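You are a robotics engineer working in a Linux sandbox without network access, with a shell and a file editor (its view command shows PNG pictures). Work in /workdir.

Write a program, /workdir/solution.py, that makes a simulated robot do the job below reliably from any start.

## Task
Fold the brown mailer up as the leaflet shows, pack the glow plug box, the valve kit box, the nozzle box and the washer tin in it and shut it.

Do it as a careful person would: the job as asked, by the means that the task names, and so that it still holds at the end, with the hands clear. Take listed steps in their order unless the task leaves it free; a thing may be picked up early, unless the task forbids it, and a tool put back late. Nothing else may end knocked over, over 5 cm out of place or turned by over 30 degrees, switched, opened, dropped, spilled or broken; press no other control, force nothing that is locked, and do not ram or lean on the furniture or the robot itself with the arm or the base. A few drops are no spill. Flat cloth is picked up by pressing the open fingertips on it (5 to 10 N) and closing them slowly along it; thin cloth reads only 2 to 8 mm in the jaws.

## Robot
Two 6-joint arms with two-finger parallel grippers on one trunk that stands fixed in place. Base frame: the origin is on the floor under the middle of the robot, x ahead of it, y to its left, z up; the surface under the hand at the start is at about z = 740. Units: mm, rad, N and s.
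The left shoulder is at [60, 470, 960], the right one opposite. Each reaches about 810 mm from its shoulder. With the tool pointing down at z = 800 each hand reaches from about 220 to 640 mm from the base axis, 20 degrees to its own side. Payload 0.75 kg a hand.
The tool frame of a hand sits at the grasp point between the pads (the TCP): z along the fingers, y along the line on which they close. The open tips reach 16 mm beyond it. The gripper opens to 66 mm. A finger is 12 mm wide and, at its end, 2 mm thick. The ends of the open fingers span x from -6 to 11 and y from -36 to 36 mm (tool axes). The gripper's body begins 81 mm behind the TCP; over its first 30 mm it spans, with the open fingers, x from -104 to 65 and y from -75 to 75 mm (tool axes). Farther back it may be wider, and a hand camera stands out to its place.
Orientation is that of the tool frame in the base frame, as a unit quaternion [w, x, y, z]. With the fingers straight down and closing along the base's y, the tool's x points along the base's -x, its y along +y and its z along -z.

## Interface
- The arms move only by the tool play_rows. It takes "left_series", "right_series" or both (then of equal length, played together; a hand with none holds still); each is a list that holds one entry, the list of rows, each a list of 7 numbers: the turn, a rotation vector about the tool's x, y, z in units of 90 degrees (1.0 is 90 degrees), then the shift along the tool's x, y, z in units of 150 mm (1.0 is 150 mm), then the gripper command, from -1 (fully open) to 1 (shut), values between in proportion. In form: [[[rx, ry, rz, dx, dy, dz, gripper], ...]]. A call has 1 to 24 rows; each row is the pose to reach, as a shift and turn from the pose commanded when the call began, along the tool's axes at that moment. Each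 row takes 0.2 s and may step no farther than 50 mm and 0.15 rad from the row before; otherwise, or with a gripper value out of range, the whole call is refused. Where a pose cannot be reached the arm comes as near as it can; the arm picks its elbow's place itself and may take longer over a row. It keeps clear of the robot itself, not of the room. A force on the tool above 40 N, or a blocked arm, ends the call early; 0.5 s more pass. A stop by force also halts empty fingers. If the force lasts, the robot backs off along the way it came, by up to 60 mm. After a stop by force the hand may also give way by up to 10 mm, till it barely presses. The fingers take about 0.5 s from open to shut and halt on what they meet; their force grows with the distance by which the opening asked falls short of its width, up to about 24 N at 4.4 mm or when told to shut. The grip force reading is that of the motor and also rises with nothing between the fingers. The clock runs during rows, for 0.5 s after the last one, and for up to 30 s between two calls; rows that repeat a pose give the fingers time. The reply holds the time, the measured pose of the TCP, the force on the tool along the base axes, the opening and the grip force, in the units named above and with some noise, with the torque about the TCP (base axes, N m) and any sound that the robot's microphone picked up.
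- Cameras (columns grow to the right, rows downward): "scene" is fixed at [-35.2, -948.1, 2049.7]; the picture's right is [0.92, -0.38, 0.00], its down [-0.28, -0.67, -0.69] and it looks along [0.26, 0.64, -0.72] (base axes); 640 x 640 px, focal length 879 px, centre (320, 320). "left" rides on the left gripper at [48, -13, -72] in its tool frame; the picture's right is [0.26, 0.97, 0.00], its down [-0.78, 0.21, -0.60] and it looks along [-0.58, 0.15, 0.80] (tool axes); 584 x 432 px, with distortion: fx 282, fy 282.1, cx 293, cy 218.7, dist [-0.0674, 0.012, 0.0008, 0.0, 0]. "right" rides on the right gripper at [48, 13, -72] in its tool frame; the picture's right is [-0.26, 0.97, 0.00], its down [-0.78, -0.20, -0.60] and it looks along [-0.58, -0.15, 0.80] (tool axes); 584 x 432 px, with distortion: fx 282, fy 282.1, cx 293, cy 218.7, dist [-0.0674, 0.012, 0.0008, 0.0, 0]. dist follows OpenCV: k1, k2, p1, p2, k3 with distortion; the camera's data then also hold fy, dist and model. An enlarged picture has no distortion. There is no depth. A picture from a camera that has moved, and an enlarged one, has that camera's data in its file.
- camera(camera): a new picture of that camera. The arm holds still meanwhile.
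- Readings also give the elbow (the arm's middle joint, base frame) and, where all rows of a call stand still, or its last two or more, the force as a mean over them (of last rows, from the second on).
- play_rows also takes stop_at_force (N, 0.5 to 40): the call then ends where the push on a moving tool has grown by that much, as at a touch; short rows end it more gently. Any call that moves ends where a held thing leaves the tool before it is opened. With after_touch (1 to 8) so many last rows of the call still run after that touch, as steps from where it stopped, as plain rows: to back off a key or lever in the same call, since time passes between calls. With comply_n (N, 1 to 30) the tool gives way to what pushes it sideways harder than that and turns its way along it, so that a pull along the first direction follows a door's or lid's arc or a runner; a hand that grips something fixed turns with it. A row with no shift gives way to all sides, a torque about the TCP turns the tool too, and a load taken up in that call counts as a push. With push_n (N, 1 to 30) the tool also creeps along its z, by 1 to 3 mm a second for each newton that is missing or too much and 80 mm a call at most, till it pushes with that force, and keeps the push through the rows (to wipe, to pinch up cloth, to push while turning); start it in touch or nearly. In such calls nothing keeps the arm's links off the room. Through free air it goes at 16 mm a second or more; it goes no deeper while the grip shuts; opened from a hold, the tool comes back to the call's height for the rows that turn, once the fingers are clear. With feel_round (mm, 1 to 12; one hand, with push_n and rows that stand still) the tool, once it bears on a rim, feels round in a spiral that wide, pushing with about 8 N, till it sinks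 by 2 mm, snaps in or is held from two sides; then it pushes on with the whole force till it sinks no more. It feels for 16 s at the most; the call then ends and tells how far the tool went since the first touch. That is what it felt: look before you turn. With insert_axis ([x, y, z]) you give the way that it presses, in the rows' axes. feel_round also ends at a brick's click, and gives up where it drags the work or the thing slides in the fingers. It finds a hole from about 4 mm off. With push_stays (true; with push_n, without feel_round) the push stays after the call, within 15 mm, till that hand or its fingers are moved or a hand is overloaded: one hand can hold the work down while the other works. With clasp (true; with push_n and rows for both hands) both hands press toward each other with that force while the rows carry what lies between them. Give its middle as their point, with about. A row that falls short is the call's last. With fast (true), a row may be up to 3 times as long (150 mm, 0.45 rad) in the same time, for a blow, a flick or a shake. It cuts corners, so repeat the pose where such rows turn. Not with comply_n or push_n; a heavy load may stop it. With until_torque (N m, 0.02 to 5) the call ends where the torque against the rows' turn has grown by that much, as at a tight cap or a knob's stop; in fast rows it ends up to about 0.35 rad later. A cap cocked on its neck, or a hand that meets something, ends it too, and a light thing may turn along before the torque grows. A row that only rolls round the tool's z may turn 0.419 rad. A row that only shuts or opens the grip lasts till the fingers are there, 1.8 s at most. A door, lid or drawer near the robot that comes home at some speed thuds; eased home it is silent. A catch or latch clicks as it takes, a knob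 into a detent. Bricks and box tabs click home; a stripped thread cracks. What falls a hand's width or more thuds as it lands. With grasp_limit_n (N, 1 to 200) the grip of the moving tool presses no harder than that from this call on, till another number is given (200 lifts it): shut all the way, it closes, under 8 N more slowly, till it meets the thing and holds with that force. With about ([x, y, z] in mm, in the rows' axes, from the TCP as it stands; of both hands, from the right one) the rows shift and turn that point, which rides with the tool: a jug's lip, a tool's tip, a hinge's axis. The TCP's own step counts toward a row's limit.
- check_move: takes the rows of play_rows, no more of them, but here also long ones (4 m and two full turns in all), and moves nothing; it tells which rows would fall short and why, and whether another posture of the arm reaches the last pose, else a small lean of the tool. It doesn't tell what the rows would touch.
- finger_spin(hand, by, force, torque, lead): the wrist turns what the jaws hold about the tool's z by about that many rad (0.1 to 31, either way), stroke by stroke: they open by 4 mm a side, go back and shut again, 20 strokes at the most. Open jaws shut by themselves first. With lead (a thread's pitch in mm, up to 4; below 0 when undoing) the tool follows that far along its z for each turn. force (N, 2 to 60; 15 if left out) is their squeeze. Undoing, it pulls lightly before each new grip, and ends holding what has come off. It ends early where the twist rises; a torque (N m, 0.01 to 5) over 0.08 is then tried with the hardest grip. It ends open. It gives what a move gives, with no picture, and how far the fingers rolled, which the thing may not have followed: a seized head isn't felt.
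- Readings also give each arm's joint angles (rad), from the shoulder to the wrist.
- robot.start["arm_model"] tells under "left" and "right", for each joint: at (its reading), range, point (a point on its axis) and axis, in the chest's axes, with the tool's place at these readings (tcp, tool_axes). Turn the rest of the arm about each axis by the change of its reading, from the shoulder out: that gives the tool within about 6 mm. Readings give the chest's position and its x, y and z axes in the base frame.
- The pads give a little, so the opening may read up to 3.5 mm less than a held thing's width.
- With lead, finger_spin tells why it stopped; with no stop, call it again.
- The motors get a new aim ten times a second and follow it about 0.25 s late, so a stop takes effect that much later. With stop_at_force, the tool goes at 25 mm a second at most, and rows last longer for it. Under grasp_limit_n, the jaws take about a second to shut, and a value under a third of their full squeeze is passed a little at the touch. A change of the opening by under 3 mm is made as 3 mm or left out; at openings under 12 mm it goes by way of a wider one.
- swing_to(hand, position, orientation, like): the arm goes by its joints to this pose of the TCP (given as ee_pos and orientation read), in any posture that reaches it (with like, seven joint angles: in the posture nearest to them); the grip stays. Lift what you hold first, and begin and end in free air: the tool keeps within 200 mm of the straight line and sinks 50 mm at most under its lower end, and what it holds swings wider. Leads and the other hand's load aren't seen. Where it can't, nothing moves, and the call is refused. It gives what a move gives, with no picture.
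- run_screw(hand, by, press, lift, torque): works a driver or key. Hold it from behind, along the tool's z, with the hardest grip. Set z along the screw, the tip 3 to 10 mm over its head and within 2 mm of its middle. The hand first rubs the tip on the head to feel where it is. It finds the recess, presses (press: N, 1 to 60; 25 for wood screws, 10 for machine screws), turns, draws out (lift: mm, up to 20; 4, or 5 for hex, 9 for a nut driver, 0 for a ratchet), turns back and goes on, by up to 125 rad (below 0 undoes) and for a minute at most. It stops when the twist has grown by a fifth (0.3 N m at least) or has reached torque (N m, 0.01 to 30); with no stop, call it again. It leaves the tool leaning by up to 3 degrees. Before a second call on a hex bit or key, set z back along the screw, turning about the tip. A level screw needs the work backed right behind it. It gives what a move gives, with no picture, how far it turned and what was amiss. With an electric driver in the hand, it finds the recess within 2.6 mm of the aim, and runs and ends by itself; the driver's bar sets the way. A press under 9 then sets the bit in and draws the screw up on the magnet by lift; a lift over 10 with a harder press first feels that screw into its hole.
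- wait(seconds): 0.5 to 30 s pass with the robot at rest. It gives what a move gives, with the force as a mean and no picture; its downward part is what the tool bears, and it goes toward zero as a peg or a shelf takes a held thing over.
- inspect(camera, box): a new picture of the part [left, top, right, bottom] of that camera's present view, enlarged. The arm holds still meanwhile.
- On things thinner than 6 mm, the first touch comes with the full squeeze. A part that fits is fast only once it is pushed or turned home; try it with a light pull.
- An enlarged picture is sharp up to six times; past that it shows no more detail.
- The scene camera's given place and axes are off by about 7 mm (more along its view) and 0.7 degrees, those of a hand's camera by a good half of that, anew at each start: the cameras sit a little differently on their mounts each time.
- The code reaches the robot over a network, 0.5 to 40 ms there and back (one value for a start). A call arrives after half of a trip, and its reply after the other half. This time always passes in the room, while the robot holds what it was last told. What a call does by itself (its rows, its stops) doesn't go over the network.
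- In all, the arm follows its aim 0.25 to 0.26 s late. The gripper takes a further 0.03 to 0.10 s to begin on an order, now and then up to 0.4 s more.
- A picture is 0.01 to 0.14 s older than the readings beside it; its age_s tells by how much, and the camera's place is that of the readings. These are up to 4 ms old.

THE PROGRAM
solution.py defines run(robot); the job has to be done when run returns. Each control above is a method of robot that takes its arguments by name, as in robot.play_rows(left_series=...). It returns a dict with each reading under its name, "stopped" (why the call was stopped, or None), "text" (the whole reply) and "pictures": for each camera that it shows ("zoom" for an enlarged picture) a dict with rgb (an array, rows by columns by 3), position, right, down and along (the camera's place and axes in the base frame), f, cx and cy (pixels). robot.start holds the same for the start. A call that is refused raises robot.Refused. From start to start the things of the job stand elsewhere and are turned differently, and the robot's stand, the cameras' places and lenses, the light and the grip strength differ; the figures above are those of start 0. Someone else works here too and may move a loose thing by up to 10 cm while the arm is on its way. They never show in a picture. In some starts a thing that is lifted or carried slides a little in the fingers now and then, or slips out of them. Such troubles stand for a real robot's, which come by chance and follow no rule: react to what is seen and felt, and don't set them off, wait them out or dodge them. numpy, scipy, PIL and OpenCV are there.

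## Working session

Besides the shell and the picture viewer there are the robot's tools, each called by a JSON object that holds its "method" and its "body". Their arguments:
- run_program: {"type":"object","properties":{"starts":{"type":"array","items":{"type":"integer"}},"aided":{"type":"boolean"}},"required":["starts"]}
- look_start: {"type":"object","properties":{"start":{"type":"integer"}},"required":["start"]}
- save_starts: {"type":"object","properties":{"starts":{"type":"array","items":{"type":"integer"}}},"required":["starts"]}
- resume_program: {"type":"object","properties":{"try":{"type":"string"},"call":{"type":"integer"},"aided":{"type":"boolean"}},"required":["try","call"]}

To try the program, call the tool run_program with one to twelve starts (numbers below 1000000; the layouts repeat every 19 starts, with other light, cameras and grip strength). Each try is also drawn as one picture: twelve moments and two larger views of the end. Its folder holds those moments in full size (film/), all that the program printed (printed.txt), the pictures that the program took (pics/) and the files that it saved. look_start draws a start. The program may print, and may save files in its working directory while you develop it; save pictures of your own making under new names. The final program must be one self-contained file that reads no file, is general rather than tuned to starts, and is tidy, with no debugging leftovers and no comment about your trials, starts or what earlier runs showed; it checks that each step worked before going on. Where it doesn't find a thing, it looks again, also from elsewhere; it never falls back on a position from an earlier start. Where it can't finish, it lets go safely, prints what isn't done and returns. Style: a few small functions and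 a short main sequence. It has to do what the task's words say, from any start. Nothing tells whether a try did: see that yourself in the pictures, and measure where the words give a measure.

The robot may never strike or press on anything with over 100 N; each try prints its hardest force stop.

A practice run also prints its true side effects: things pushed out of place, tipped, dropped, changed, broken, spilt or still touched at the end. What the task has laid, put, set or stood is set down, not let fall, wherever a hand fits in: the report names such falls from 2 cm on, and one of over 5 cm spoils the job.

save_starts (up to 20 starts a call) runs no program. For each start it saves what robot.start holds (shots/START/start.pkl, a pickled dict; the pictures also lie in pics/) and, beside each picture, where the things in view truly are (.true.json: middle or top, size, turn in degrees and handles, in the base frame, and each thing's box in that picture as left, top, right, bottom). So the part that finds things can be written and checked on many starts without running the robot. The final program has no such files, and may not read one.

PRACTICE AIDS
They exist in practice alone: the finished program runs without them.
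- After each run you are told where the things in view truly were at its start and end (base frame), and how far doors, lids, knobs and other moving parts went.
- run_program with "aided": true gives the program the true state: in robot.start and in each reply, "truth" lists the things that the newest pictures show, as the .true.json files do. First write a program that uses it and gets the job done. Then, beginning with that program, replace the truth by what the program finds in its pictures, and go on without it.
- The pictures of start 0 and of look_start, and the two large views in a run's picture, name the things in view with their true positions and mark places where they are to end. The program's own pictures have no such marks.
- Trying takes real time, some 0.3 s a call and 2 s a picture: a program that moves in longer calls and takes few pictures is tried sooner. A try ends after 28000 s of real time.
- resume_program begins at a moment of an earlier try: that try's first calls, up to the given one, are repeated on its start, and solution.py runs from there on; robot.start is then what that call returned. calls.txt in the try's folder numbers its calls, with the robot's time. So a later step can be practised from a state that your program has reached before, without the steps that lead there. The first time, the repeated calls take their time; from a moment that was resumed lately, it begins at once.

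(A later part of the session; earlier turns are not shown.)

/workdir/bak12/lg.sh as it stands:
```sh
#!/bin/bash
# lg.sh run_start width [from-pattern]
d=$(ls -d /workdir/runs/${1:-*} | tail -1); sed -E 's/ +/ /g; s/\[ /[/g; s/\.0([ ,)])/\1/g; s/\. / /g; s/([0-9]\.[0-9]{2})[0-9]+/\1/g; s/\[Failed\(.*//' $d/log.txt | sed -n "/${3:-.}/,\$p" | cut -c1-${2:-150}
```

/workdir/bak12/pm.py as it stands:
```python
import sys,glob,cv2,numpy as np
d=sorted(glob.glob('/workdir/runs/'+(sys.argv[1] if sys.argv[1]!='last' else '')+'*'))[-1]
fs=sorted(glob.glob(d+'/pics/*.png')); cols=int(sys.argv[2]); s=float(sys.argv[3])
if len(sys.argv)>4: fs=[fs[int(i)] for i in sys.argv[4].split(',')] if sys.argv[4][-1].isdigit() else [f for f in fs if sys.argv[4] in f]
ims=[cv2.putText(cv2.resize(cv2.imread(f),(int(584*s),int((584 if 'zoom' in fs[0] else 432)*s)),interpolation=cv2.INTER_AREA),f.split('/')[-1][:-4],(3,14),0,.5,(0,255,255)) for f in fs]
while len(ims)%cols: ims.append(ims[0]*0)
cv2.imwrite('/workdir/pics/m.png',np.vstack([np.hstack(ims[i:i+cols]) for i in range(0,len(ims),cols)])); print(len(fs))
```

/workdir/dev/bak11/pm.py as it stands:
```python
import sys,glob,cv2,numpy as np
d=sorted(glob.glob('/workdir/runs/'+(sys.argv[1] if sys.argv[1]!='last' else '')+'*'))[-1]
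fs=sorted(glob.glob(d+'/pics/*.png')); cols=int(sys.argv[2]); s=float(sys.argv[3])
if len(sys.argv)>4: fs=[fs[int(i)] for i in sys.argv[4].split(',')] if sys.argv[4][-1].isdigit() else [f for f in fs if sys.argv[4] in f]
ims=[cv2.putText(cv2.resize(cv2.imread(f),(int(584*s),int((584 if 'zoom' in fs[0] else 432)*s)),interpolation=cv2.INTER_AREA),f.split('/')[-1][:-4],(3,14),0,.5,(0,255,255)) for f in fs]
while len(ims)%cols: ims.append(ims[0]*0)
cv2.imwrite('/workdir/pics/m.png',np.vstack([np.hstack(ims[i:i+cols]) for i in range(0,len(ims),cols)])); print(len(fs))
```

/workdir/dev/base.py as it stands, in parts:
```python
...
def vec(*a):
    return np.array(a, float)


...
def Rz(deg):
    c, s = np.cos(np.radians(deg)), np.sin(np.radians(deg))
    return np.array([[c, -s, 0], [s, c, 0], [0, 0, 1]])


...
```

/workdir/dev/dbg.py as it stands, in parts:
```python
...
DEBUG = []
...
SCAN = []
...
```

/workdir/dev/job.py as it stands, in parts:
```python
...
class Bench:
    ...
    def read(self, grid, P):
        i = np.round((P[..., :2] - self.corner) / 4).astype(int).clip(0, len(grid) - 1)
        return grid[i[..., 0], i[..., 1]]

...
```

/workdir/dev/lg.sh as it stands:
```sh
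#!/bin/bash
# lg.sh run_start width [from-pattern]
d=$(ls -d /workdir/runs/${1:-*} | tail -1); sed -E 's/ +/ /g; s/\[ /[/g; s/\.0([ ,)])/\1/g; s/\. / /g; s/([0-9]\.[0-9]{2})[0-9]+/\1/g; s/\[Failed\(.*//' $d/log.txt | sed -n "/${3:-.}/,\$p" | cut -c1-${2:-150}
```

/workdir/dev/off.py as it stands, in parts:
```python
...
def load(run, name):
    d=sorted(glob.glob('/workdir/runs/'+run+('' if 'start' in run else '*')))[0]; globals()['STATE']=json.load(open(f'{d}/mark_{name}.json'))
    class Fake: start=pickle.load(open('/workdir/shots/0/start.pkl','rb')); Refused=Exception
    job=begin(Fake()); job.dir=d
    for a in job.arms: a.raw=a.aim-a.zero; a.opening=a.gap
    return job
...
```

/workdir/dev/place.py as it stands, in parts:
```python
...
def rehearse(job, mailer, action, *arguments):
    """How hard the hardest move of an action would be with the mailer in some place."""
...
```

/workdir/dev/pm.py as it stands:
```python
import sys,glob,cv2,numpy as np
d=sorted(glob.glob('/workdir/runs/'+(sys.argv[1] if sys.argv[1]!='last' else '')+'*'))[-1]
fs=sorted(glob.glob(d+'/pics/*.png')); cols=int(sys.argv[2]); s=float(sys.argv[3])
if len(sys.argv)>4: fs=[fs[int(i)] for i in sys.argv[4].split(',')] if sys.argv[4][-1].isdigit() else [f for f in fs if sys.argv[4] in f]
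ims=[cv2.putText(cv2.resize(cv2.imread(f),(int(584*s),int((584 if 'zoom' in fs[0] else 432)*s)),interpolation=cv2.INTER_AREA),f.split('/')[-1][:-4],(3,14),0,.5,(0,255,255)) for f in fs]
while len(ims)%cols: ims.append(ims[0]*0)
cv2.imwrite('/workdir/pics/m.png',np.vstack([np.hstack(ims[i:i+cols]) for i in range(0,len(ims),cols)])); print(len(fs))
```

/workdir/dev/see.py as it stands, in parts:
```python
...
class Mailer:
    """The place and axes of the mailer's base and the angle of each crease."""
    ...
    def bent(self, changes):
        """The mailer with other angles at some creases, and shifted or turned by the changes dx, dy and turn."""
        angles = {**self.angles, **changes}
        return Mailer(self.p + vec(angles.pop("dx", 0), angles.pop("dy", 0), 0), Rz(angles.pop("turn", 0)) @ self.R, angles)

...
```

{"method": "resume_program", "body": {"try": "087_start22", "call": 655, "aided": true}}

```text
start 22: the program ran to its end; ended at 1646 s after 25 calls; force stops 0; side effects: none; picture: runs/094_start22/film.png
truly, at the start (base frame, mm): brown mailer middle [403.0, 209.0, 741.0], turned -68.0 degrees; glow plug box middle [603.0, -98.0, 762.0], turned -75.0 degrees; brown mailer inside top [407.0, 211.0, 743.0], turned -68.0 degrees; valve kit box middle [534.0, -82.0, 761.0], turned -75.0 degrees; nozzle box middle [419.0, -99.0, 762.0], turned -81.0 degrees; washer tin middle [485.0, -167.0, 761.0], turned -78.0 degrees; brown mailer front wall middle [327.0, 178.0, 741.0], turned to 0.0 degrees (shut 90.0, open 0.0); brown mailer right front ear middle [370.0, 73.0, 741.0], turned to -0.0 degrees (shut 90.0, open 0.0); brown mailer right outer wall middle [449.0, 96.0, 741.0], turned to -0.0 degrees (shut 90.0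, open 0.0); brown mailer right wall top middle [461.0, 66.0, 741.0], turned to 0.0 degrees (shut 90.0, open 0.0); brown mailer back wall middle [481.0, 240.0, 741.0], turned to -0.0 degrees (shut 90.0, open 0.0); brown mailer right back ear middle [522.0, 134.0, 741.0], turned to 0.0 degrees (shut 90.0, open 0.0); brown mailer left front ear middle [285.0, 284.0, 741.0], turned to -0.0 degrees (shut 90.0, open 0.0); brown mailer right inner wall middle [473.0, 36.0, 741.0], turned to 0.0 degrees (shut 90.0, open 0.0); brown mailer left outer wall middle [358.0, 323.0, 741.0], turned to -0.0 degrees (shut 90.0, open 0.0); brown mailer left back ear middle [437.0, 345.0, 741.0], turned to 0.0 degrees (shut 90.0, open 0.0)
truly, at the end (base frame, mm): brown mailer middle [354.0, 271.0, 741.0], turned 117.0 degrees; brown mailer right wall top middle [314.0, 352.0, 800.0], turned to 82.4 degrees (shut 90.0, open 0.0); brown mailer lid middle [354.0, 271.0, 797.0], turned to 91.2 degrees (shut 90.0, open 0.0); brown mailer back wall middle [307.0, 247.0, 771.0], turned to 91.3 degrees (shut 90.0, open 0.0); brown mailer right lid wing middle [318.0, 343.0, 776.0], turned to 94.3 degrees (shut 90.0, open 0.0); brown mailer right inner wall middle [315.0, 349.0, 772.0], turned to 96.8 degrees (shut 90.0, open 0.0); brown mailer right outer wall middle [312.0, 355.0, 771.0], turned to 89.6 degrees (shut 90.0, open 0.0); brown mailer left wall top middle [395.0, 191.0, 800.0], turned to 82.3 degrees (shut 90.0, open 0.0); brown mailer tuck flap middle [400.0, 294.0, 769.0], turned to 88.4 degrees (shut 90.0, open 0.0); brown mailer front wall middle [403.0, 296.0, 770.0], turned to 89.1 degrees (shut 90.0, open 0.0); brown mailer left lid wing middle [390.0, 199.0, 776.0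], turned to 93.3 degrees (shut 90.0, open 0.0); brown mailer left inner wall middle [393.0, 194.0, 772.0], turned to 96.9 degrees (shut 90.0, open 0.0); brown mailer left outer wall middle [396.0, 188.0, 771.0], turned to 89.6 degrees (shut 90.0, open 0.0); blue cloth middle [510.0, -344.0, 758.0], its own corners [[621.0, -288.0, 751.0], [595.0, -374.0, 741.0], [413.0, -349.0, 741.0], [497.0, -254.0, 748.0]], 26% lying open; orange t-shirt middle [341.0, 589.0, 783.0], its own corners (two of the hem, then the upper outer ends) [[225.0, 563.0, 749.0], [376.0, 613.0, 745.0], [270.0, 454.0, 756.0], [248.0, 651.0, 749.0]], the middle of its top edge [482.0, 547.0, 746.0], 14% lying open; laundry tray middle [350.0, 583.0, 762.0], turned -77.0 degrees
truly, parts that move: brown mailer front wall turns from 90 (shut) to 0 (open) degrees: 0 at the start, 0 to 89.6 on the way, 89.1 at the end; brown mailer right front ear turns from 90 (shut) to 0 (open) degrees: -0 at the start, -0.9 to 160.8 on the way, 89.5 at the end; brown mailer right outer wall turns from 90 (shut) to 0 (open) degrees: -0 at the start, -3 to 90.5 on the way, 89.6 at the end; brown mailer right wall top turns from 90 (shut) to 0 (open) degrees: 0 at the start, -1.1 to 97.4 on the way, 82.4 at the end; brown mailer back wall turns from 90 (shut) to 0 (open) degrees: -0 at the start, -0 to 91.3 on the way, 91.3 at the end; brown mailer right back ear turns from 90 (shut) to 0 (open) degrees: 0 at the start, -0.8 to 157.4 on the way, 89.5 at the end; brown mailer left front ear turns from 90 (shut) to 0 (open) degrees: -0 at the start, -0 to 90.4 on the way, 89.5 at the end; brown mailer right inner wall turns from 90 (shut) to 0 (open) degrees: 0 at the start, 0 to 97.9 on the way, 96.8 at the end
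```

```bash
cd /workdir/dev; ./lg.sh "094*" 150 | grep -Ev "^(@|go)" | sed -E 's/ T \[.*op/ op/'; cat /tmp/s6b.txt
```

```text
state 087_start22 655
 #656 TF=35 RLW=94 LLW=93 RWT=82 LWT=82 FW=89 RIW=97 RFE=90 ROW=90 x=355 y=270 z=741 yaw=207 nox=333 noy=316 noz=753 vax=381 vay=228 vaz=752 glx=320 g
choose 0 [0, 0, -1]
 #657 BW=91 LIW=97 RBE=90 LOW=90
look 0.91 163 [-1.1 -3.2 -0.8] -0.2
 #660 TF=56 L=12
pinch 1620 tips [1.4 1.1 174.9] [39.7 1.3 168.2] err [-2 1.2 2.2] F [4.5 -6.9 0.1] op 38.9 0.3
 #661 TF=90
pinch 1621.8 tips [-3.3 1.6 154.3] [35.7 2 147.3] err [-3.8 1.8 3.3] F [-2.1 2.5 7 ] op 39.6 0.3
 #662 TF=132 L=14
pinch 1623.3 tips [10.3 1.9 136.9] [35.7 2 133.4] err [0.4 2 3.3] F [0.1 2.9 8.6] op 25.7 4.6
 TXT 663 1624.1 ['stopped in row 1 (left hand): the held thing left the tool; the commanded pose is now the measured one'] stopped in row 1 (left hand
 #664 L=17
 #665 TF=135 L=46 LFE=90
pinch 1627.1 tips [-22.4 0.5 101.6] [1 0.4 111.4] err [-0.5 0.5 0.9] F [5 -4.6 3.4] op 25.4 3.8
 TXT 666 1628.2 ['stopped in row 2 (left hand): the held thing left the tool; the commanded pose is now the measured one'] stopped in row 2 (left hand
 #666 L=50
 #668 L=60
pinch 1630.2 tips [-31.4 0.7 83.7] [-10.1 0.7 97.6] err [-2.3 0.7 0.9] F [3.8 -5.4 4.3] op 25.4 4.0
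 #669 TF=125 L=72
pinch 1631.5 tips [-37.7 0.2 64.4] [-15.2 0.3 83.8] err [-0.5 0.3 0.9] F [6 -5.2 4.4] op 29.7 3.7
 #670 TF=102
pinch 1632.8 tips [-62.6 0.4 59 ] [-11.9 0.2 79.8] err [2.4 0.3 0.3] F [-5.7 6.6 -0.7] op 54.8 0.5
 #671 TF=97 L=81
pinch 1634.2 tips [-74.8 0.7 58 ] [-13.8 0.4 71.2] err [3.1 0.6 0.2] F [-4.7 5.8 -0.7] op 62.4 1.0
 #672 TF=91 L=88
pinch 1635.5 tips [-81.6 1.2 62.6] [-15.9 0.9 63 ] err [2.2 1.1 1.8] F [-4.3 5.4 1.1] op 65.7 0.6
 #673 TF=88 L=91
pinch 1636.9 tips [-81.8 0.6 60.9] [-16.1 0.9 59.4] err [1.8 0.8 -0.8] F [-3 3.5 10.6] op 65.7 0.7
pinch 1638.2 tips [-81.8 0.6 61.1] [-16.1 0.9 59.4] err [1.8 0.8 -0.7] F [-2.9 4 9.6] op 65.7 0.5
pinch 1639.5 tips [-81.8 0.6 61.1] [-16.1 0.9 59.4] err [1.8 0.8 -0.7] F [-3.1 3.9 9.7] op 65.7 0.7
look 0.67 239 [0.4 -0.9 -2.8] 0.2
look 0.83 203 [0.4 -0.9 -3 ] 0.2
gauge lid 92 1.2 91.2
== mark t 678 1645.0
087_start20: [1 0.7 0s] [2 0.7 2s] [3 (396,120,1) 2.9 14s] [4 (456,108,-18) 2.0 21s] [5 (396,120,-8) 1.2 3s] [6 (384,120,171) 1.1 9s] [7 1.8 0s] 
087_start21: [1 0.3 0s] [2 (408,204,-23) 0.9 8s] [3 (360,204,6) 2.2 28s] [4 (420,204,-33) 2.3 28s] [5 (432,228,-23) 2.7 6s] [6 (384,144,171) 1.5 8s] [7 0.7 0s] 
087_start22: [1 (420,192,-9) 0.6 1s] [2 0.6 4s] [3 (408,180,15) 1.8 10s] [4 (456,192,-24) 2.0 34s] [5 (420,192,-9) 1.2 2s] [6 (396,156,170) 1.1 7s] [7 0.8 0s] 
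087_start23: [1 0.3 0s] [2 (372,276,9) 1.1 6s] [3 1.3 7s] [4 (408,276,-20) 2.2 29s] [5 (360,276,-10) 1.3 4s] [6 (384,168,174) 1.0 8s] [7 0.6 0s] 
087_start25: [1 0.3 0s] [2 1.4 4s] [3 (396,192,4) 2.9 19s] [4 (420,180,-30) 1.9 27s] [5 (408,204,-15) 1.3 3s] [6 (384,156,169) 1.0 7s] [7 0.8 0s] 
087_start26: [1 0.2 0s] [2 (396,180,2) 1.1 6s] [3 1.7 6s] [4 (420,180,-27) 1.9 27s] [5 (396,192,-7) 1.1 3s] [6 (384,156,172) 1.0 8s] [7 0.7 0s] 
087_start27: [1 0.2 0s] [2 1.1 4s] [3 (384,204,13) 1.1 9s] [4 (420,192,-26) 1.9 29s] [5 (396,204,-6) 1.1 3s] [6 (384,168,173) 1.0 7s] [7 0.6 0s] 
087_start29: [1 (372,168,18) 0.5 1s] [2 1.2 3s] [3 (372,168,-6) 3.0 21s] [4 (420,168,-31) 2.0 19s] [5 (372,168,-21) 1.4 4s] [6 (384,156,173) 1.0 9s] [7 0.6 0s] 
087_start32: [1 (360,288,19) 0.3 2s] [2 (348,312,9) 1.2 16s] [3 2.2 22s] [4 (444,288,-20) 2.1 30s] [5 (396,288,-10) 1.5 3s] [6 (384,180,169) 1.1 7s] [7 0.6 0s] 
087_start33: [1 0.9 0s] [2 0.6 2s] [3 (408,96,10) 3.0 19s] [4 (408,108,-29) 2.0 39s] [5 (396,96,-9) 1.3 3s] [6 (384,96,170) 1.3 8s] [7 1.7 0s] 
069_start5: [1 (408,48,21) 0.7 2s] [2 0.6 1s] 2 FAILED there is no place where the hands can do it

069_start12: [1 0.3 0s] [2 (408,276,-34) 1.0 6s] 2 FAILED there is no place where the hands can do it

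086_start15: [1 0.4 0s] [2 (360,324,-14) 1.3 8s] [3 (348,336,-4) 1.2 18s] [4 (432,264,-44) 1.8 28s] [5 (408,288,-34) 2.7 6s] [6 (360,228,170) 0.8 7s] [7 0.8 0s] 
086_start13: [1 (360,276,19) 0.2 4s] [2 1.7 4s] [3 1.9 24s] [4 (408,288,-20) 2.2 27s] [5 (396,288,-10) 1.4 3s] [6 (384,180,169) 0.9 7s] [7 0.6 0s] 
086_start2: [1 0.3 0s] [2 (408,204,-23) 0.8 7s] [3 (372,192,6) 2.7 19s] [4 (420,204,-33) 2.0 21s] [5 (456,216,-18) 2.6 6s] [6 (384,144,171) 1.4 7s] [7 0.7 0s] 
086_start11: [1 (408,144,-13) 0.7 2s] [2 0.8 4s] [3 (384,132,16) 2.0 10s] [4 (408,120,-23) 1.9 36s] [5 (408,156,-13) 1.2 3s] [6 (384,120,171) 1.1 8s] [7 1.6 0s] 
```

```bash
cd /workdir/dev; python3 pm.py 094 2 0.8 -2,-1
```

```text
2
```

View /workdir/pics/m.png

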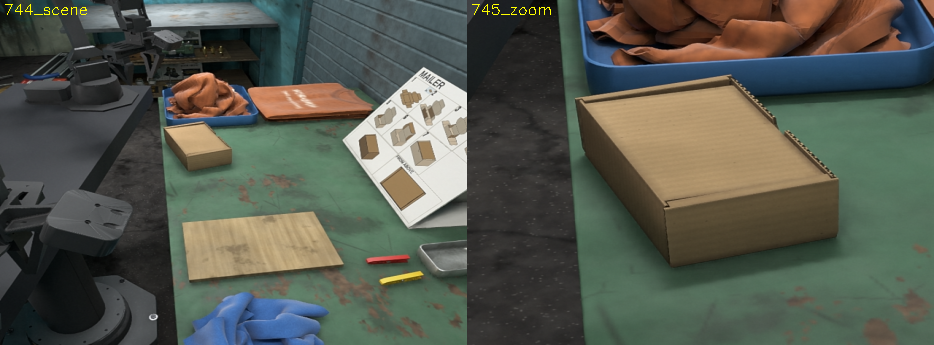

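```bash
cd /workdir/dev; python3 s6.py v 069_start5 069_start12 | sed -E 's/ 740\.//; s/\[Failed..the (left|right) hand has no way to/\1/; s/([0-9]\.[0-9])[0-9]+/\1/g' | tr '\n' ' ' | sed 's/ way /\n/g; s/069_/\n069_/' | cut -c1-150; python3 -c "
import cv2; a=cv2.imread('/workdir/pics/m.png'); cv2.imwrite('/workdir/pics/m.png',cv2.resize(a[:,:630],None,fx=2,fy=2,interpolation=0))"
```

```text
069_start5: here [374.3 4.2 ] 1 4.1 [4.6 4.4] [] 
[396. 36.] 11 10 0.0  there 0.5 2.2 [2.2 2.2] [] 
[408. 48.] 21 20 0.0  there 0.5 0.7 [0.7 0.7] [] [1 (408,48,21) 0.7 2s] here [408. 48.] 21 0.1 [0.5 0.6] [] [2 0.6 1s] here [408. 48.] 21 inf [2.8 2.8
[396. 48.] 16 -5 0.0  there 0.2 inf [2.7 2.8 0.4] left get there'), 4] 
[396. 48.] 21 0 0.0  there 0.2 inf [2.4 2.7 0.5] left get there'), 4] 
[360. 48.] 11 -10 0.0  there 0.2 inf [2. 2. 0.3] left get there'), 4] 
[420. 24.] 11 -10 0.0  there 0.3 inf [] left get there'), 1] 
[384. 24.] 6 -15 0.0  there 0.2 inf [3.8 3.8 0.6] left get there'), 4] 
[408. 12.] 21 0 0.0  there 0.4 inf [] left get there'), 1] 
[408. 36.] 31 10 0.0  there 0.4 inf [] left get there'), 1] 
[384. 12.] 16 -5 0.0  there 0.3 inf [] left get there'), 1] 
[432. 60.] 21 0 0.0  there 0.2 inf [] left get there'), 1] 
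[384. 24.] -4 -25 0.0  there 0.2 inf [3.8 3.8 0.8] left get there'), 4] 
[420. 24.] 1 -20 0.0  there 0.2 inf [] left get there'), 1] 
[348. 36.] 1 -20 0.0  there 0.6 inf [2.2 2.2 0.7] left get there'), 4] 
[420. 0.] 31 10 0.0  there 0.6 inf [] left get there'), 1] 
[408. 24.] -14 -35 0.0  there 0.2 inf [] left get there'), 1] 
[360. 60.] 21 0 0.0  there 0.2 inf [1.8 1.8 0.4] left get there'), 4] 
[444. 48.] 31 10 0.0  there 0.5 inf [] left get there'), 1] 2 FAILED there is no place where the hands can do it  069_start12: here [480.2 336.5 ] -60
[408. 276.] -35 25 0.0  there 0.0 1.0 [1. 0.5] right get there'), 1] [2 (408,276,-34) 1.0 6s] here [408. 276.] -35 inf [0.2 0.3] left get there'), 3] 
[408. 276.] -35 0 0.0  there 0.2 inf [0.2 0.2 1. ] left get there'), 4] 
[372. 264.] -30 5 0.0  there 0.3 inf [0.1 0.2 1.1] left get there'), 4] 
[420. 276.] -40 -5 0.0  there 0.2 inf [0.3 0.3 1.1] left get there'), 4] 
[444. 276.] -25 10 0.0  there 0.2 inf [0.4 0.4 0.9] left get there'), 4] 
[360. 276.] 25 60 2.0  there 2.0 inf [0.3 0.3] right get there'), 3] 
[456. 276.] -35 0 0.0  there 0.2 inf [0.5 0.5 0.7] left get there'), 4] 
[456. 288.] -40 -5 0.0  there 0.2 inf [0.5 0.5 0.6] left get there'), 4] 
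[432. 276.] -5 30 1.0  there 1.0 inf [0.4 0.5 1.3] left get there'), 4] 
[444. 276.] -15 20 0.0  there 0.2 inf [0.5 0.5 1.1] left get there'), 4] 
[348. 276.] -20 15 0.0  there 0.4 inf [0.1 0.1 0.9] left get there'), 4] 
[408. 276.] 20 55 1.0  there 1.0 inf [0.3 0.3] right get there'), 3] 
[432. 300.] -50 -15 0.0  there 0.2 inf [0.4 0.4 1.5] left get there'), 4] 
[432. 276.] 10 45 1.0  there 1.0 inf [0.5 0.5] right get there'), 3] 
[396. 264.] 30 65 4.0 
[468. 288.] -50 -15 0.0  there 0.2 inf [0.8 0.8 0.8] left get there'), 4] 
[444. 264.] 25 60 2.2  there 2.2 inf [0.5 0.5] right get there'), 3] 2 FAILED there is no place where the hands can do it  
```

View /workdir/pics/m.png

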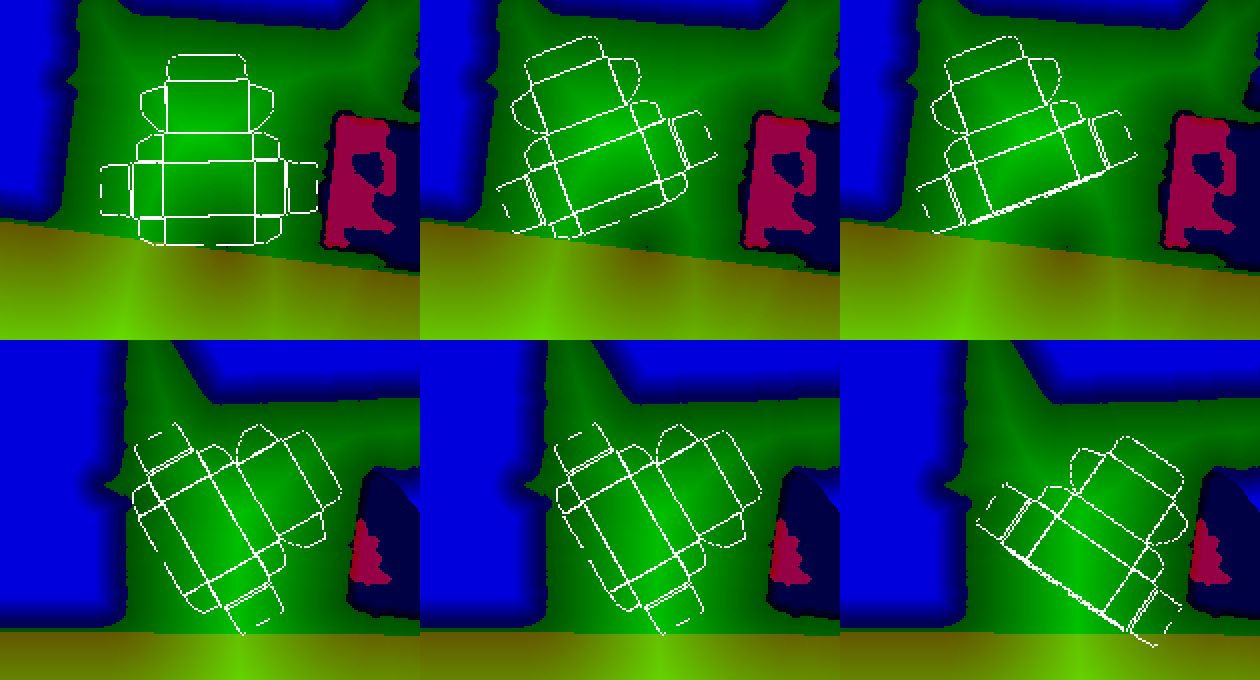

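```bash
cd /workdir/dev; cat > s11.py <<'EOF'
exec(open('/workdir/dev/off.py').read())
for run,x,y,b in (('069_start5',384,48,16),('069_start12',408,288,0),('069_start12',408,288,12)):
    j=load(run,'cal'); m=Mailer(vec(x,y,740),Rz(b)).bent({'front':84,'back earL':36}); DEBUG[:]=['loud']; print(run,x,y,b)
    print(rehearse(j,m,raise_back),SCAN,WHY)
EOF
python3 s11.py | sed -E 's/ +/ /g' | cut -c1-170 | awk '!s[$0]++' | head -60
```

```text
069_start5 384 48 16
choose 0.32 [30, -90, 0]
choose 6 None
 why (18, -6, -35, -1) 1 [ 1.3 0.8 1.4 -3.1]room=16.0|JUMP[1.4 0.8 1.3 3.1]room=14.9|JUMP[ 1.4 0.8 1.3 -3.1]room=6.8|JUMP[1.7 0.8 0.8 3. ]||JUMP|JUMP[ 2.4 -3.1 0.8 -0.1]r
 why (18, -6, -35, -1) -1 |||||JUMP|JUMP[ 2.4 0.1 -0.8 3. ]|JUMP|
 why (18, -6, -35, 1) 1 room=16.0|room=16.0|room=8.3|||JUMP|JUMP[ 2.4 -3.1 0.8 3. ]|JUMP|room=3.2
 why (18, -6, -35, 1) -1 [ 1.3 -2.4 -1.4 -3.1]|JUMP[ 1.4 -2.3 -1.3 3.1]|JUMP[ 1.3 -2.3 -1.3 -3.1]|JUMP[ 1.7 -2.4 -0.8 3. ]||JUMP|||
 why (18, -6, -35, -1) 1 room=16.0|room=16.0|room=16.0|room=3.2|room=1.5|room=1.5|room=16.0|room=16.0|room=16.0
 why (18, -6, -35, -1) -1 ||||||[ 2.3 -0.5 -0.8 -3.1]||
 why (18, -6, -35, 1) 1 room=16.0|room=16.0|room=16.0|room=3.6|room=1.0||[ 2.3 2.7 0.7 -3.1]room=0.4|room=2.4|room=16.0
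 why (18, -6, -35, 1) -1 ||||||||
inf [np.float64(0.3)] [Failed('the left hand has no way to get there'), 2]
069_start12 408 288 0
choose 1.38 [30, -135, 180]
 why (18, -6, -35, -1) 1 [0.3 0.5 2.2 3. ]|room=8.0|room=4.6|||room=16.0|room=16.0|room=16.0|room=16.0
 why (18, -6, -35, -1) -1 [ 0.3 -2.6 -2.2 -0.2]|[ 1. -2.7 -1.8 -0.3]|[ 1. -2.7 -1.8 -0.3]||||||
 why (18, -6, -35, 1) 1 [ 0.2 0.5 2.2 -0.1]|room=7.7|room=5.8|||room=0.4|room=4.9|room=2.4|room=5.7
 why (18, -6, -35, 1) -1 [ 0.2 -2.6 -2.2 3. ]|[ 0.9 -2.7 -1.8 2.8]|[ 0.9 -2.7 -1.8 2.9]||||||
 why (18, -6, -35, -1) 1 [0.2 0.6 2.2 2.9]room=16.0|room=16.0|room=16.0|room=3.3|room=15.2|room=16.0|room=16.0|room=16.0|room=16.0
 why (18, -6, -35, -1) -1 [ 0.2 -2.5 -2.2 -0.2]|[ 0.9 -2.6 -1.8 -0.4]|[ 0.9 -2.6 -1.8 -0.4]||||||
 why (18, -6, -35, 1) 1 [ 0.2 0.7 2.2 -0.2]room=16.0|[ 0.9 0.6 1.8 -0.4]room=16.0|[ 0.9 0.6 1.8 -0.4]room=13.4|room=3.3|room=1.0|room=4.3|room=8.9|room=8.3|room=10.4
 why (18, -6, -35, 1) -1 [ 0.2 -2.5 -2.2 3. ]|[ 0.9 -2.6 -1.8 2.7]|[ 0.9 -2.6 -1.8 2.7]||||||
inf [np.float64(1.4)] [Failed('the left hand has no way to get there'), 2]
069_start12 408 288 12
 why (42, -90, 0) 1 [ 0.2 0.6 1.2 -1.1]|[ 0.2 0.7 1.1 -1.2]room=8.2|[ 0.2 0.7 1.1 -1.2]room=8.2|[ 0.2 0.7 1.1 -1.2]room=8.2|[ 0.2 0.7 1.1 -1.2]room=8.2
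 why (42, -90, 0) -1 [ 0.2 -2.5 -1.2 2. ]|[ 0.2 -2.5 -1.1 2. ]|[ 0.2 -2.5 -1.1 2. ]|[ 0.2 -2.5 -1.1 2. ]|[ 0.2 -2.5 -1.1 2. ]
 why (42, -90, 180) 1 [0.3 0.7 1.2 2. ]|[0.2 0.7 1.1 2. ]room=16.0|[0.2 0.7 1.1 2. ]room=16.0|[0.2 0.7 1.1 2. ]room=16.0|[0.2 0.7 1.1 2. ]room=16.0
 why (42, -90, 180) -1 [ 0.3 -2.5 -1.2 -1.1]|[ 0.2 -2.5 -1.1 -1.2]|[ 0.2 -2.5 -1.1 -1.2]|[ 0.2 -2.5 -1.1 -1.2]|[ 0.2 -2.5 -1.1 -1.2]
inf [] [Failed('the right hand has no way to get there'), 1]
```

```bash
cd /workdir/dev && wc -l *.py *.sh && ls /workdir/runs | tail -5
```

```text
    24 a2.py
    27 a3.py
    24 a4.py
    29 a5.py
    27 a6.py
   191 base.py
   132 dbg.py
    36 e1.py
    20 e10.py
    21 e11.py
    39 e12.py
    18 e13.py
    29 e2.py
    20 e3.py
    20 e4.py
    17 e5.py
    24 e6.py
    27 e7.py
    25 e8.py
    31 e9.py
    28 e_.py
    56 fake.py
   278 fold.py
    56 items.py
   195 job.py
    26 kin0.py
    88 lib0.py
    77 lid.py
     9 m1.py
    11 m10.py
    10 m11.py
     3 m12.py
     4 m13.py
     4 m14.py
    19 m15.py
     8 m16.py
     6 m17.py
    20 m2.py
     6 m20.py
     2 m21.py
     6 m22.py
     5 m23.py
     3 m24.py
     4 m25.py
     9 m3.py
    12 m4.py
    14 m5.py
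     4 m6.py
     8 m7.py
    11 m8.py
    12 m9.py
    42 main.py
    15 maps.py
    18 maps2.py
    17 mont.py
    22 off.py
   225 old_fold.py
     8 ov.py
   146 pack.py
   106 place.py
   134 plan.py
     7 pm.py
    28 reh.py
    18 s1.py
    16 s10.py
     4 s11.py
     8 s2.py
    16 s3.py
     6 s4.py
     5 s5.py
    25 s6.py
     5 s7.py
     3 s8.py
    12 s9.py
   276 see.py
    91 sides.py
     2 sub.py
     4 t1.py
    18 t10.py
    19 t2.py
    18 t3.py
    30 t4.py
     6 t5.py
    30 t6.py
    12 t7.py
     3 t8.py
     9 t9.py
    22 v1.py
    15 v2.py
    12 v3.py
     7 v4.py
    10 v5.py
    67 vis0.py
     2 fk.sh
     2 l2.sh
     2 l3.sh
     3 lg.sh
     7 mk.sh
  3328 total
090_start26
091_start22
092_start22
093_start22
094_start22
```

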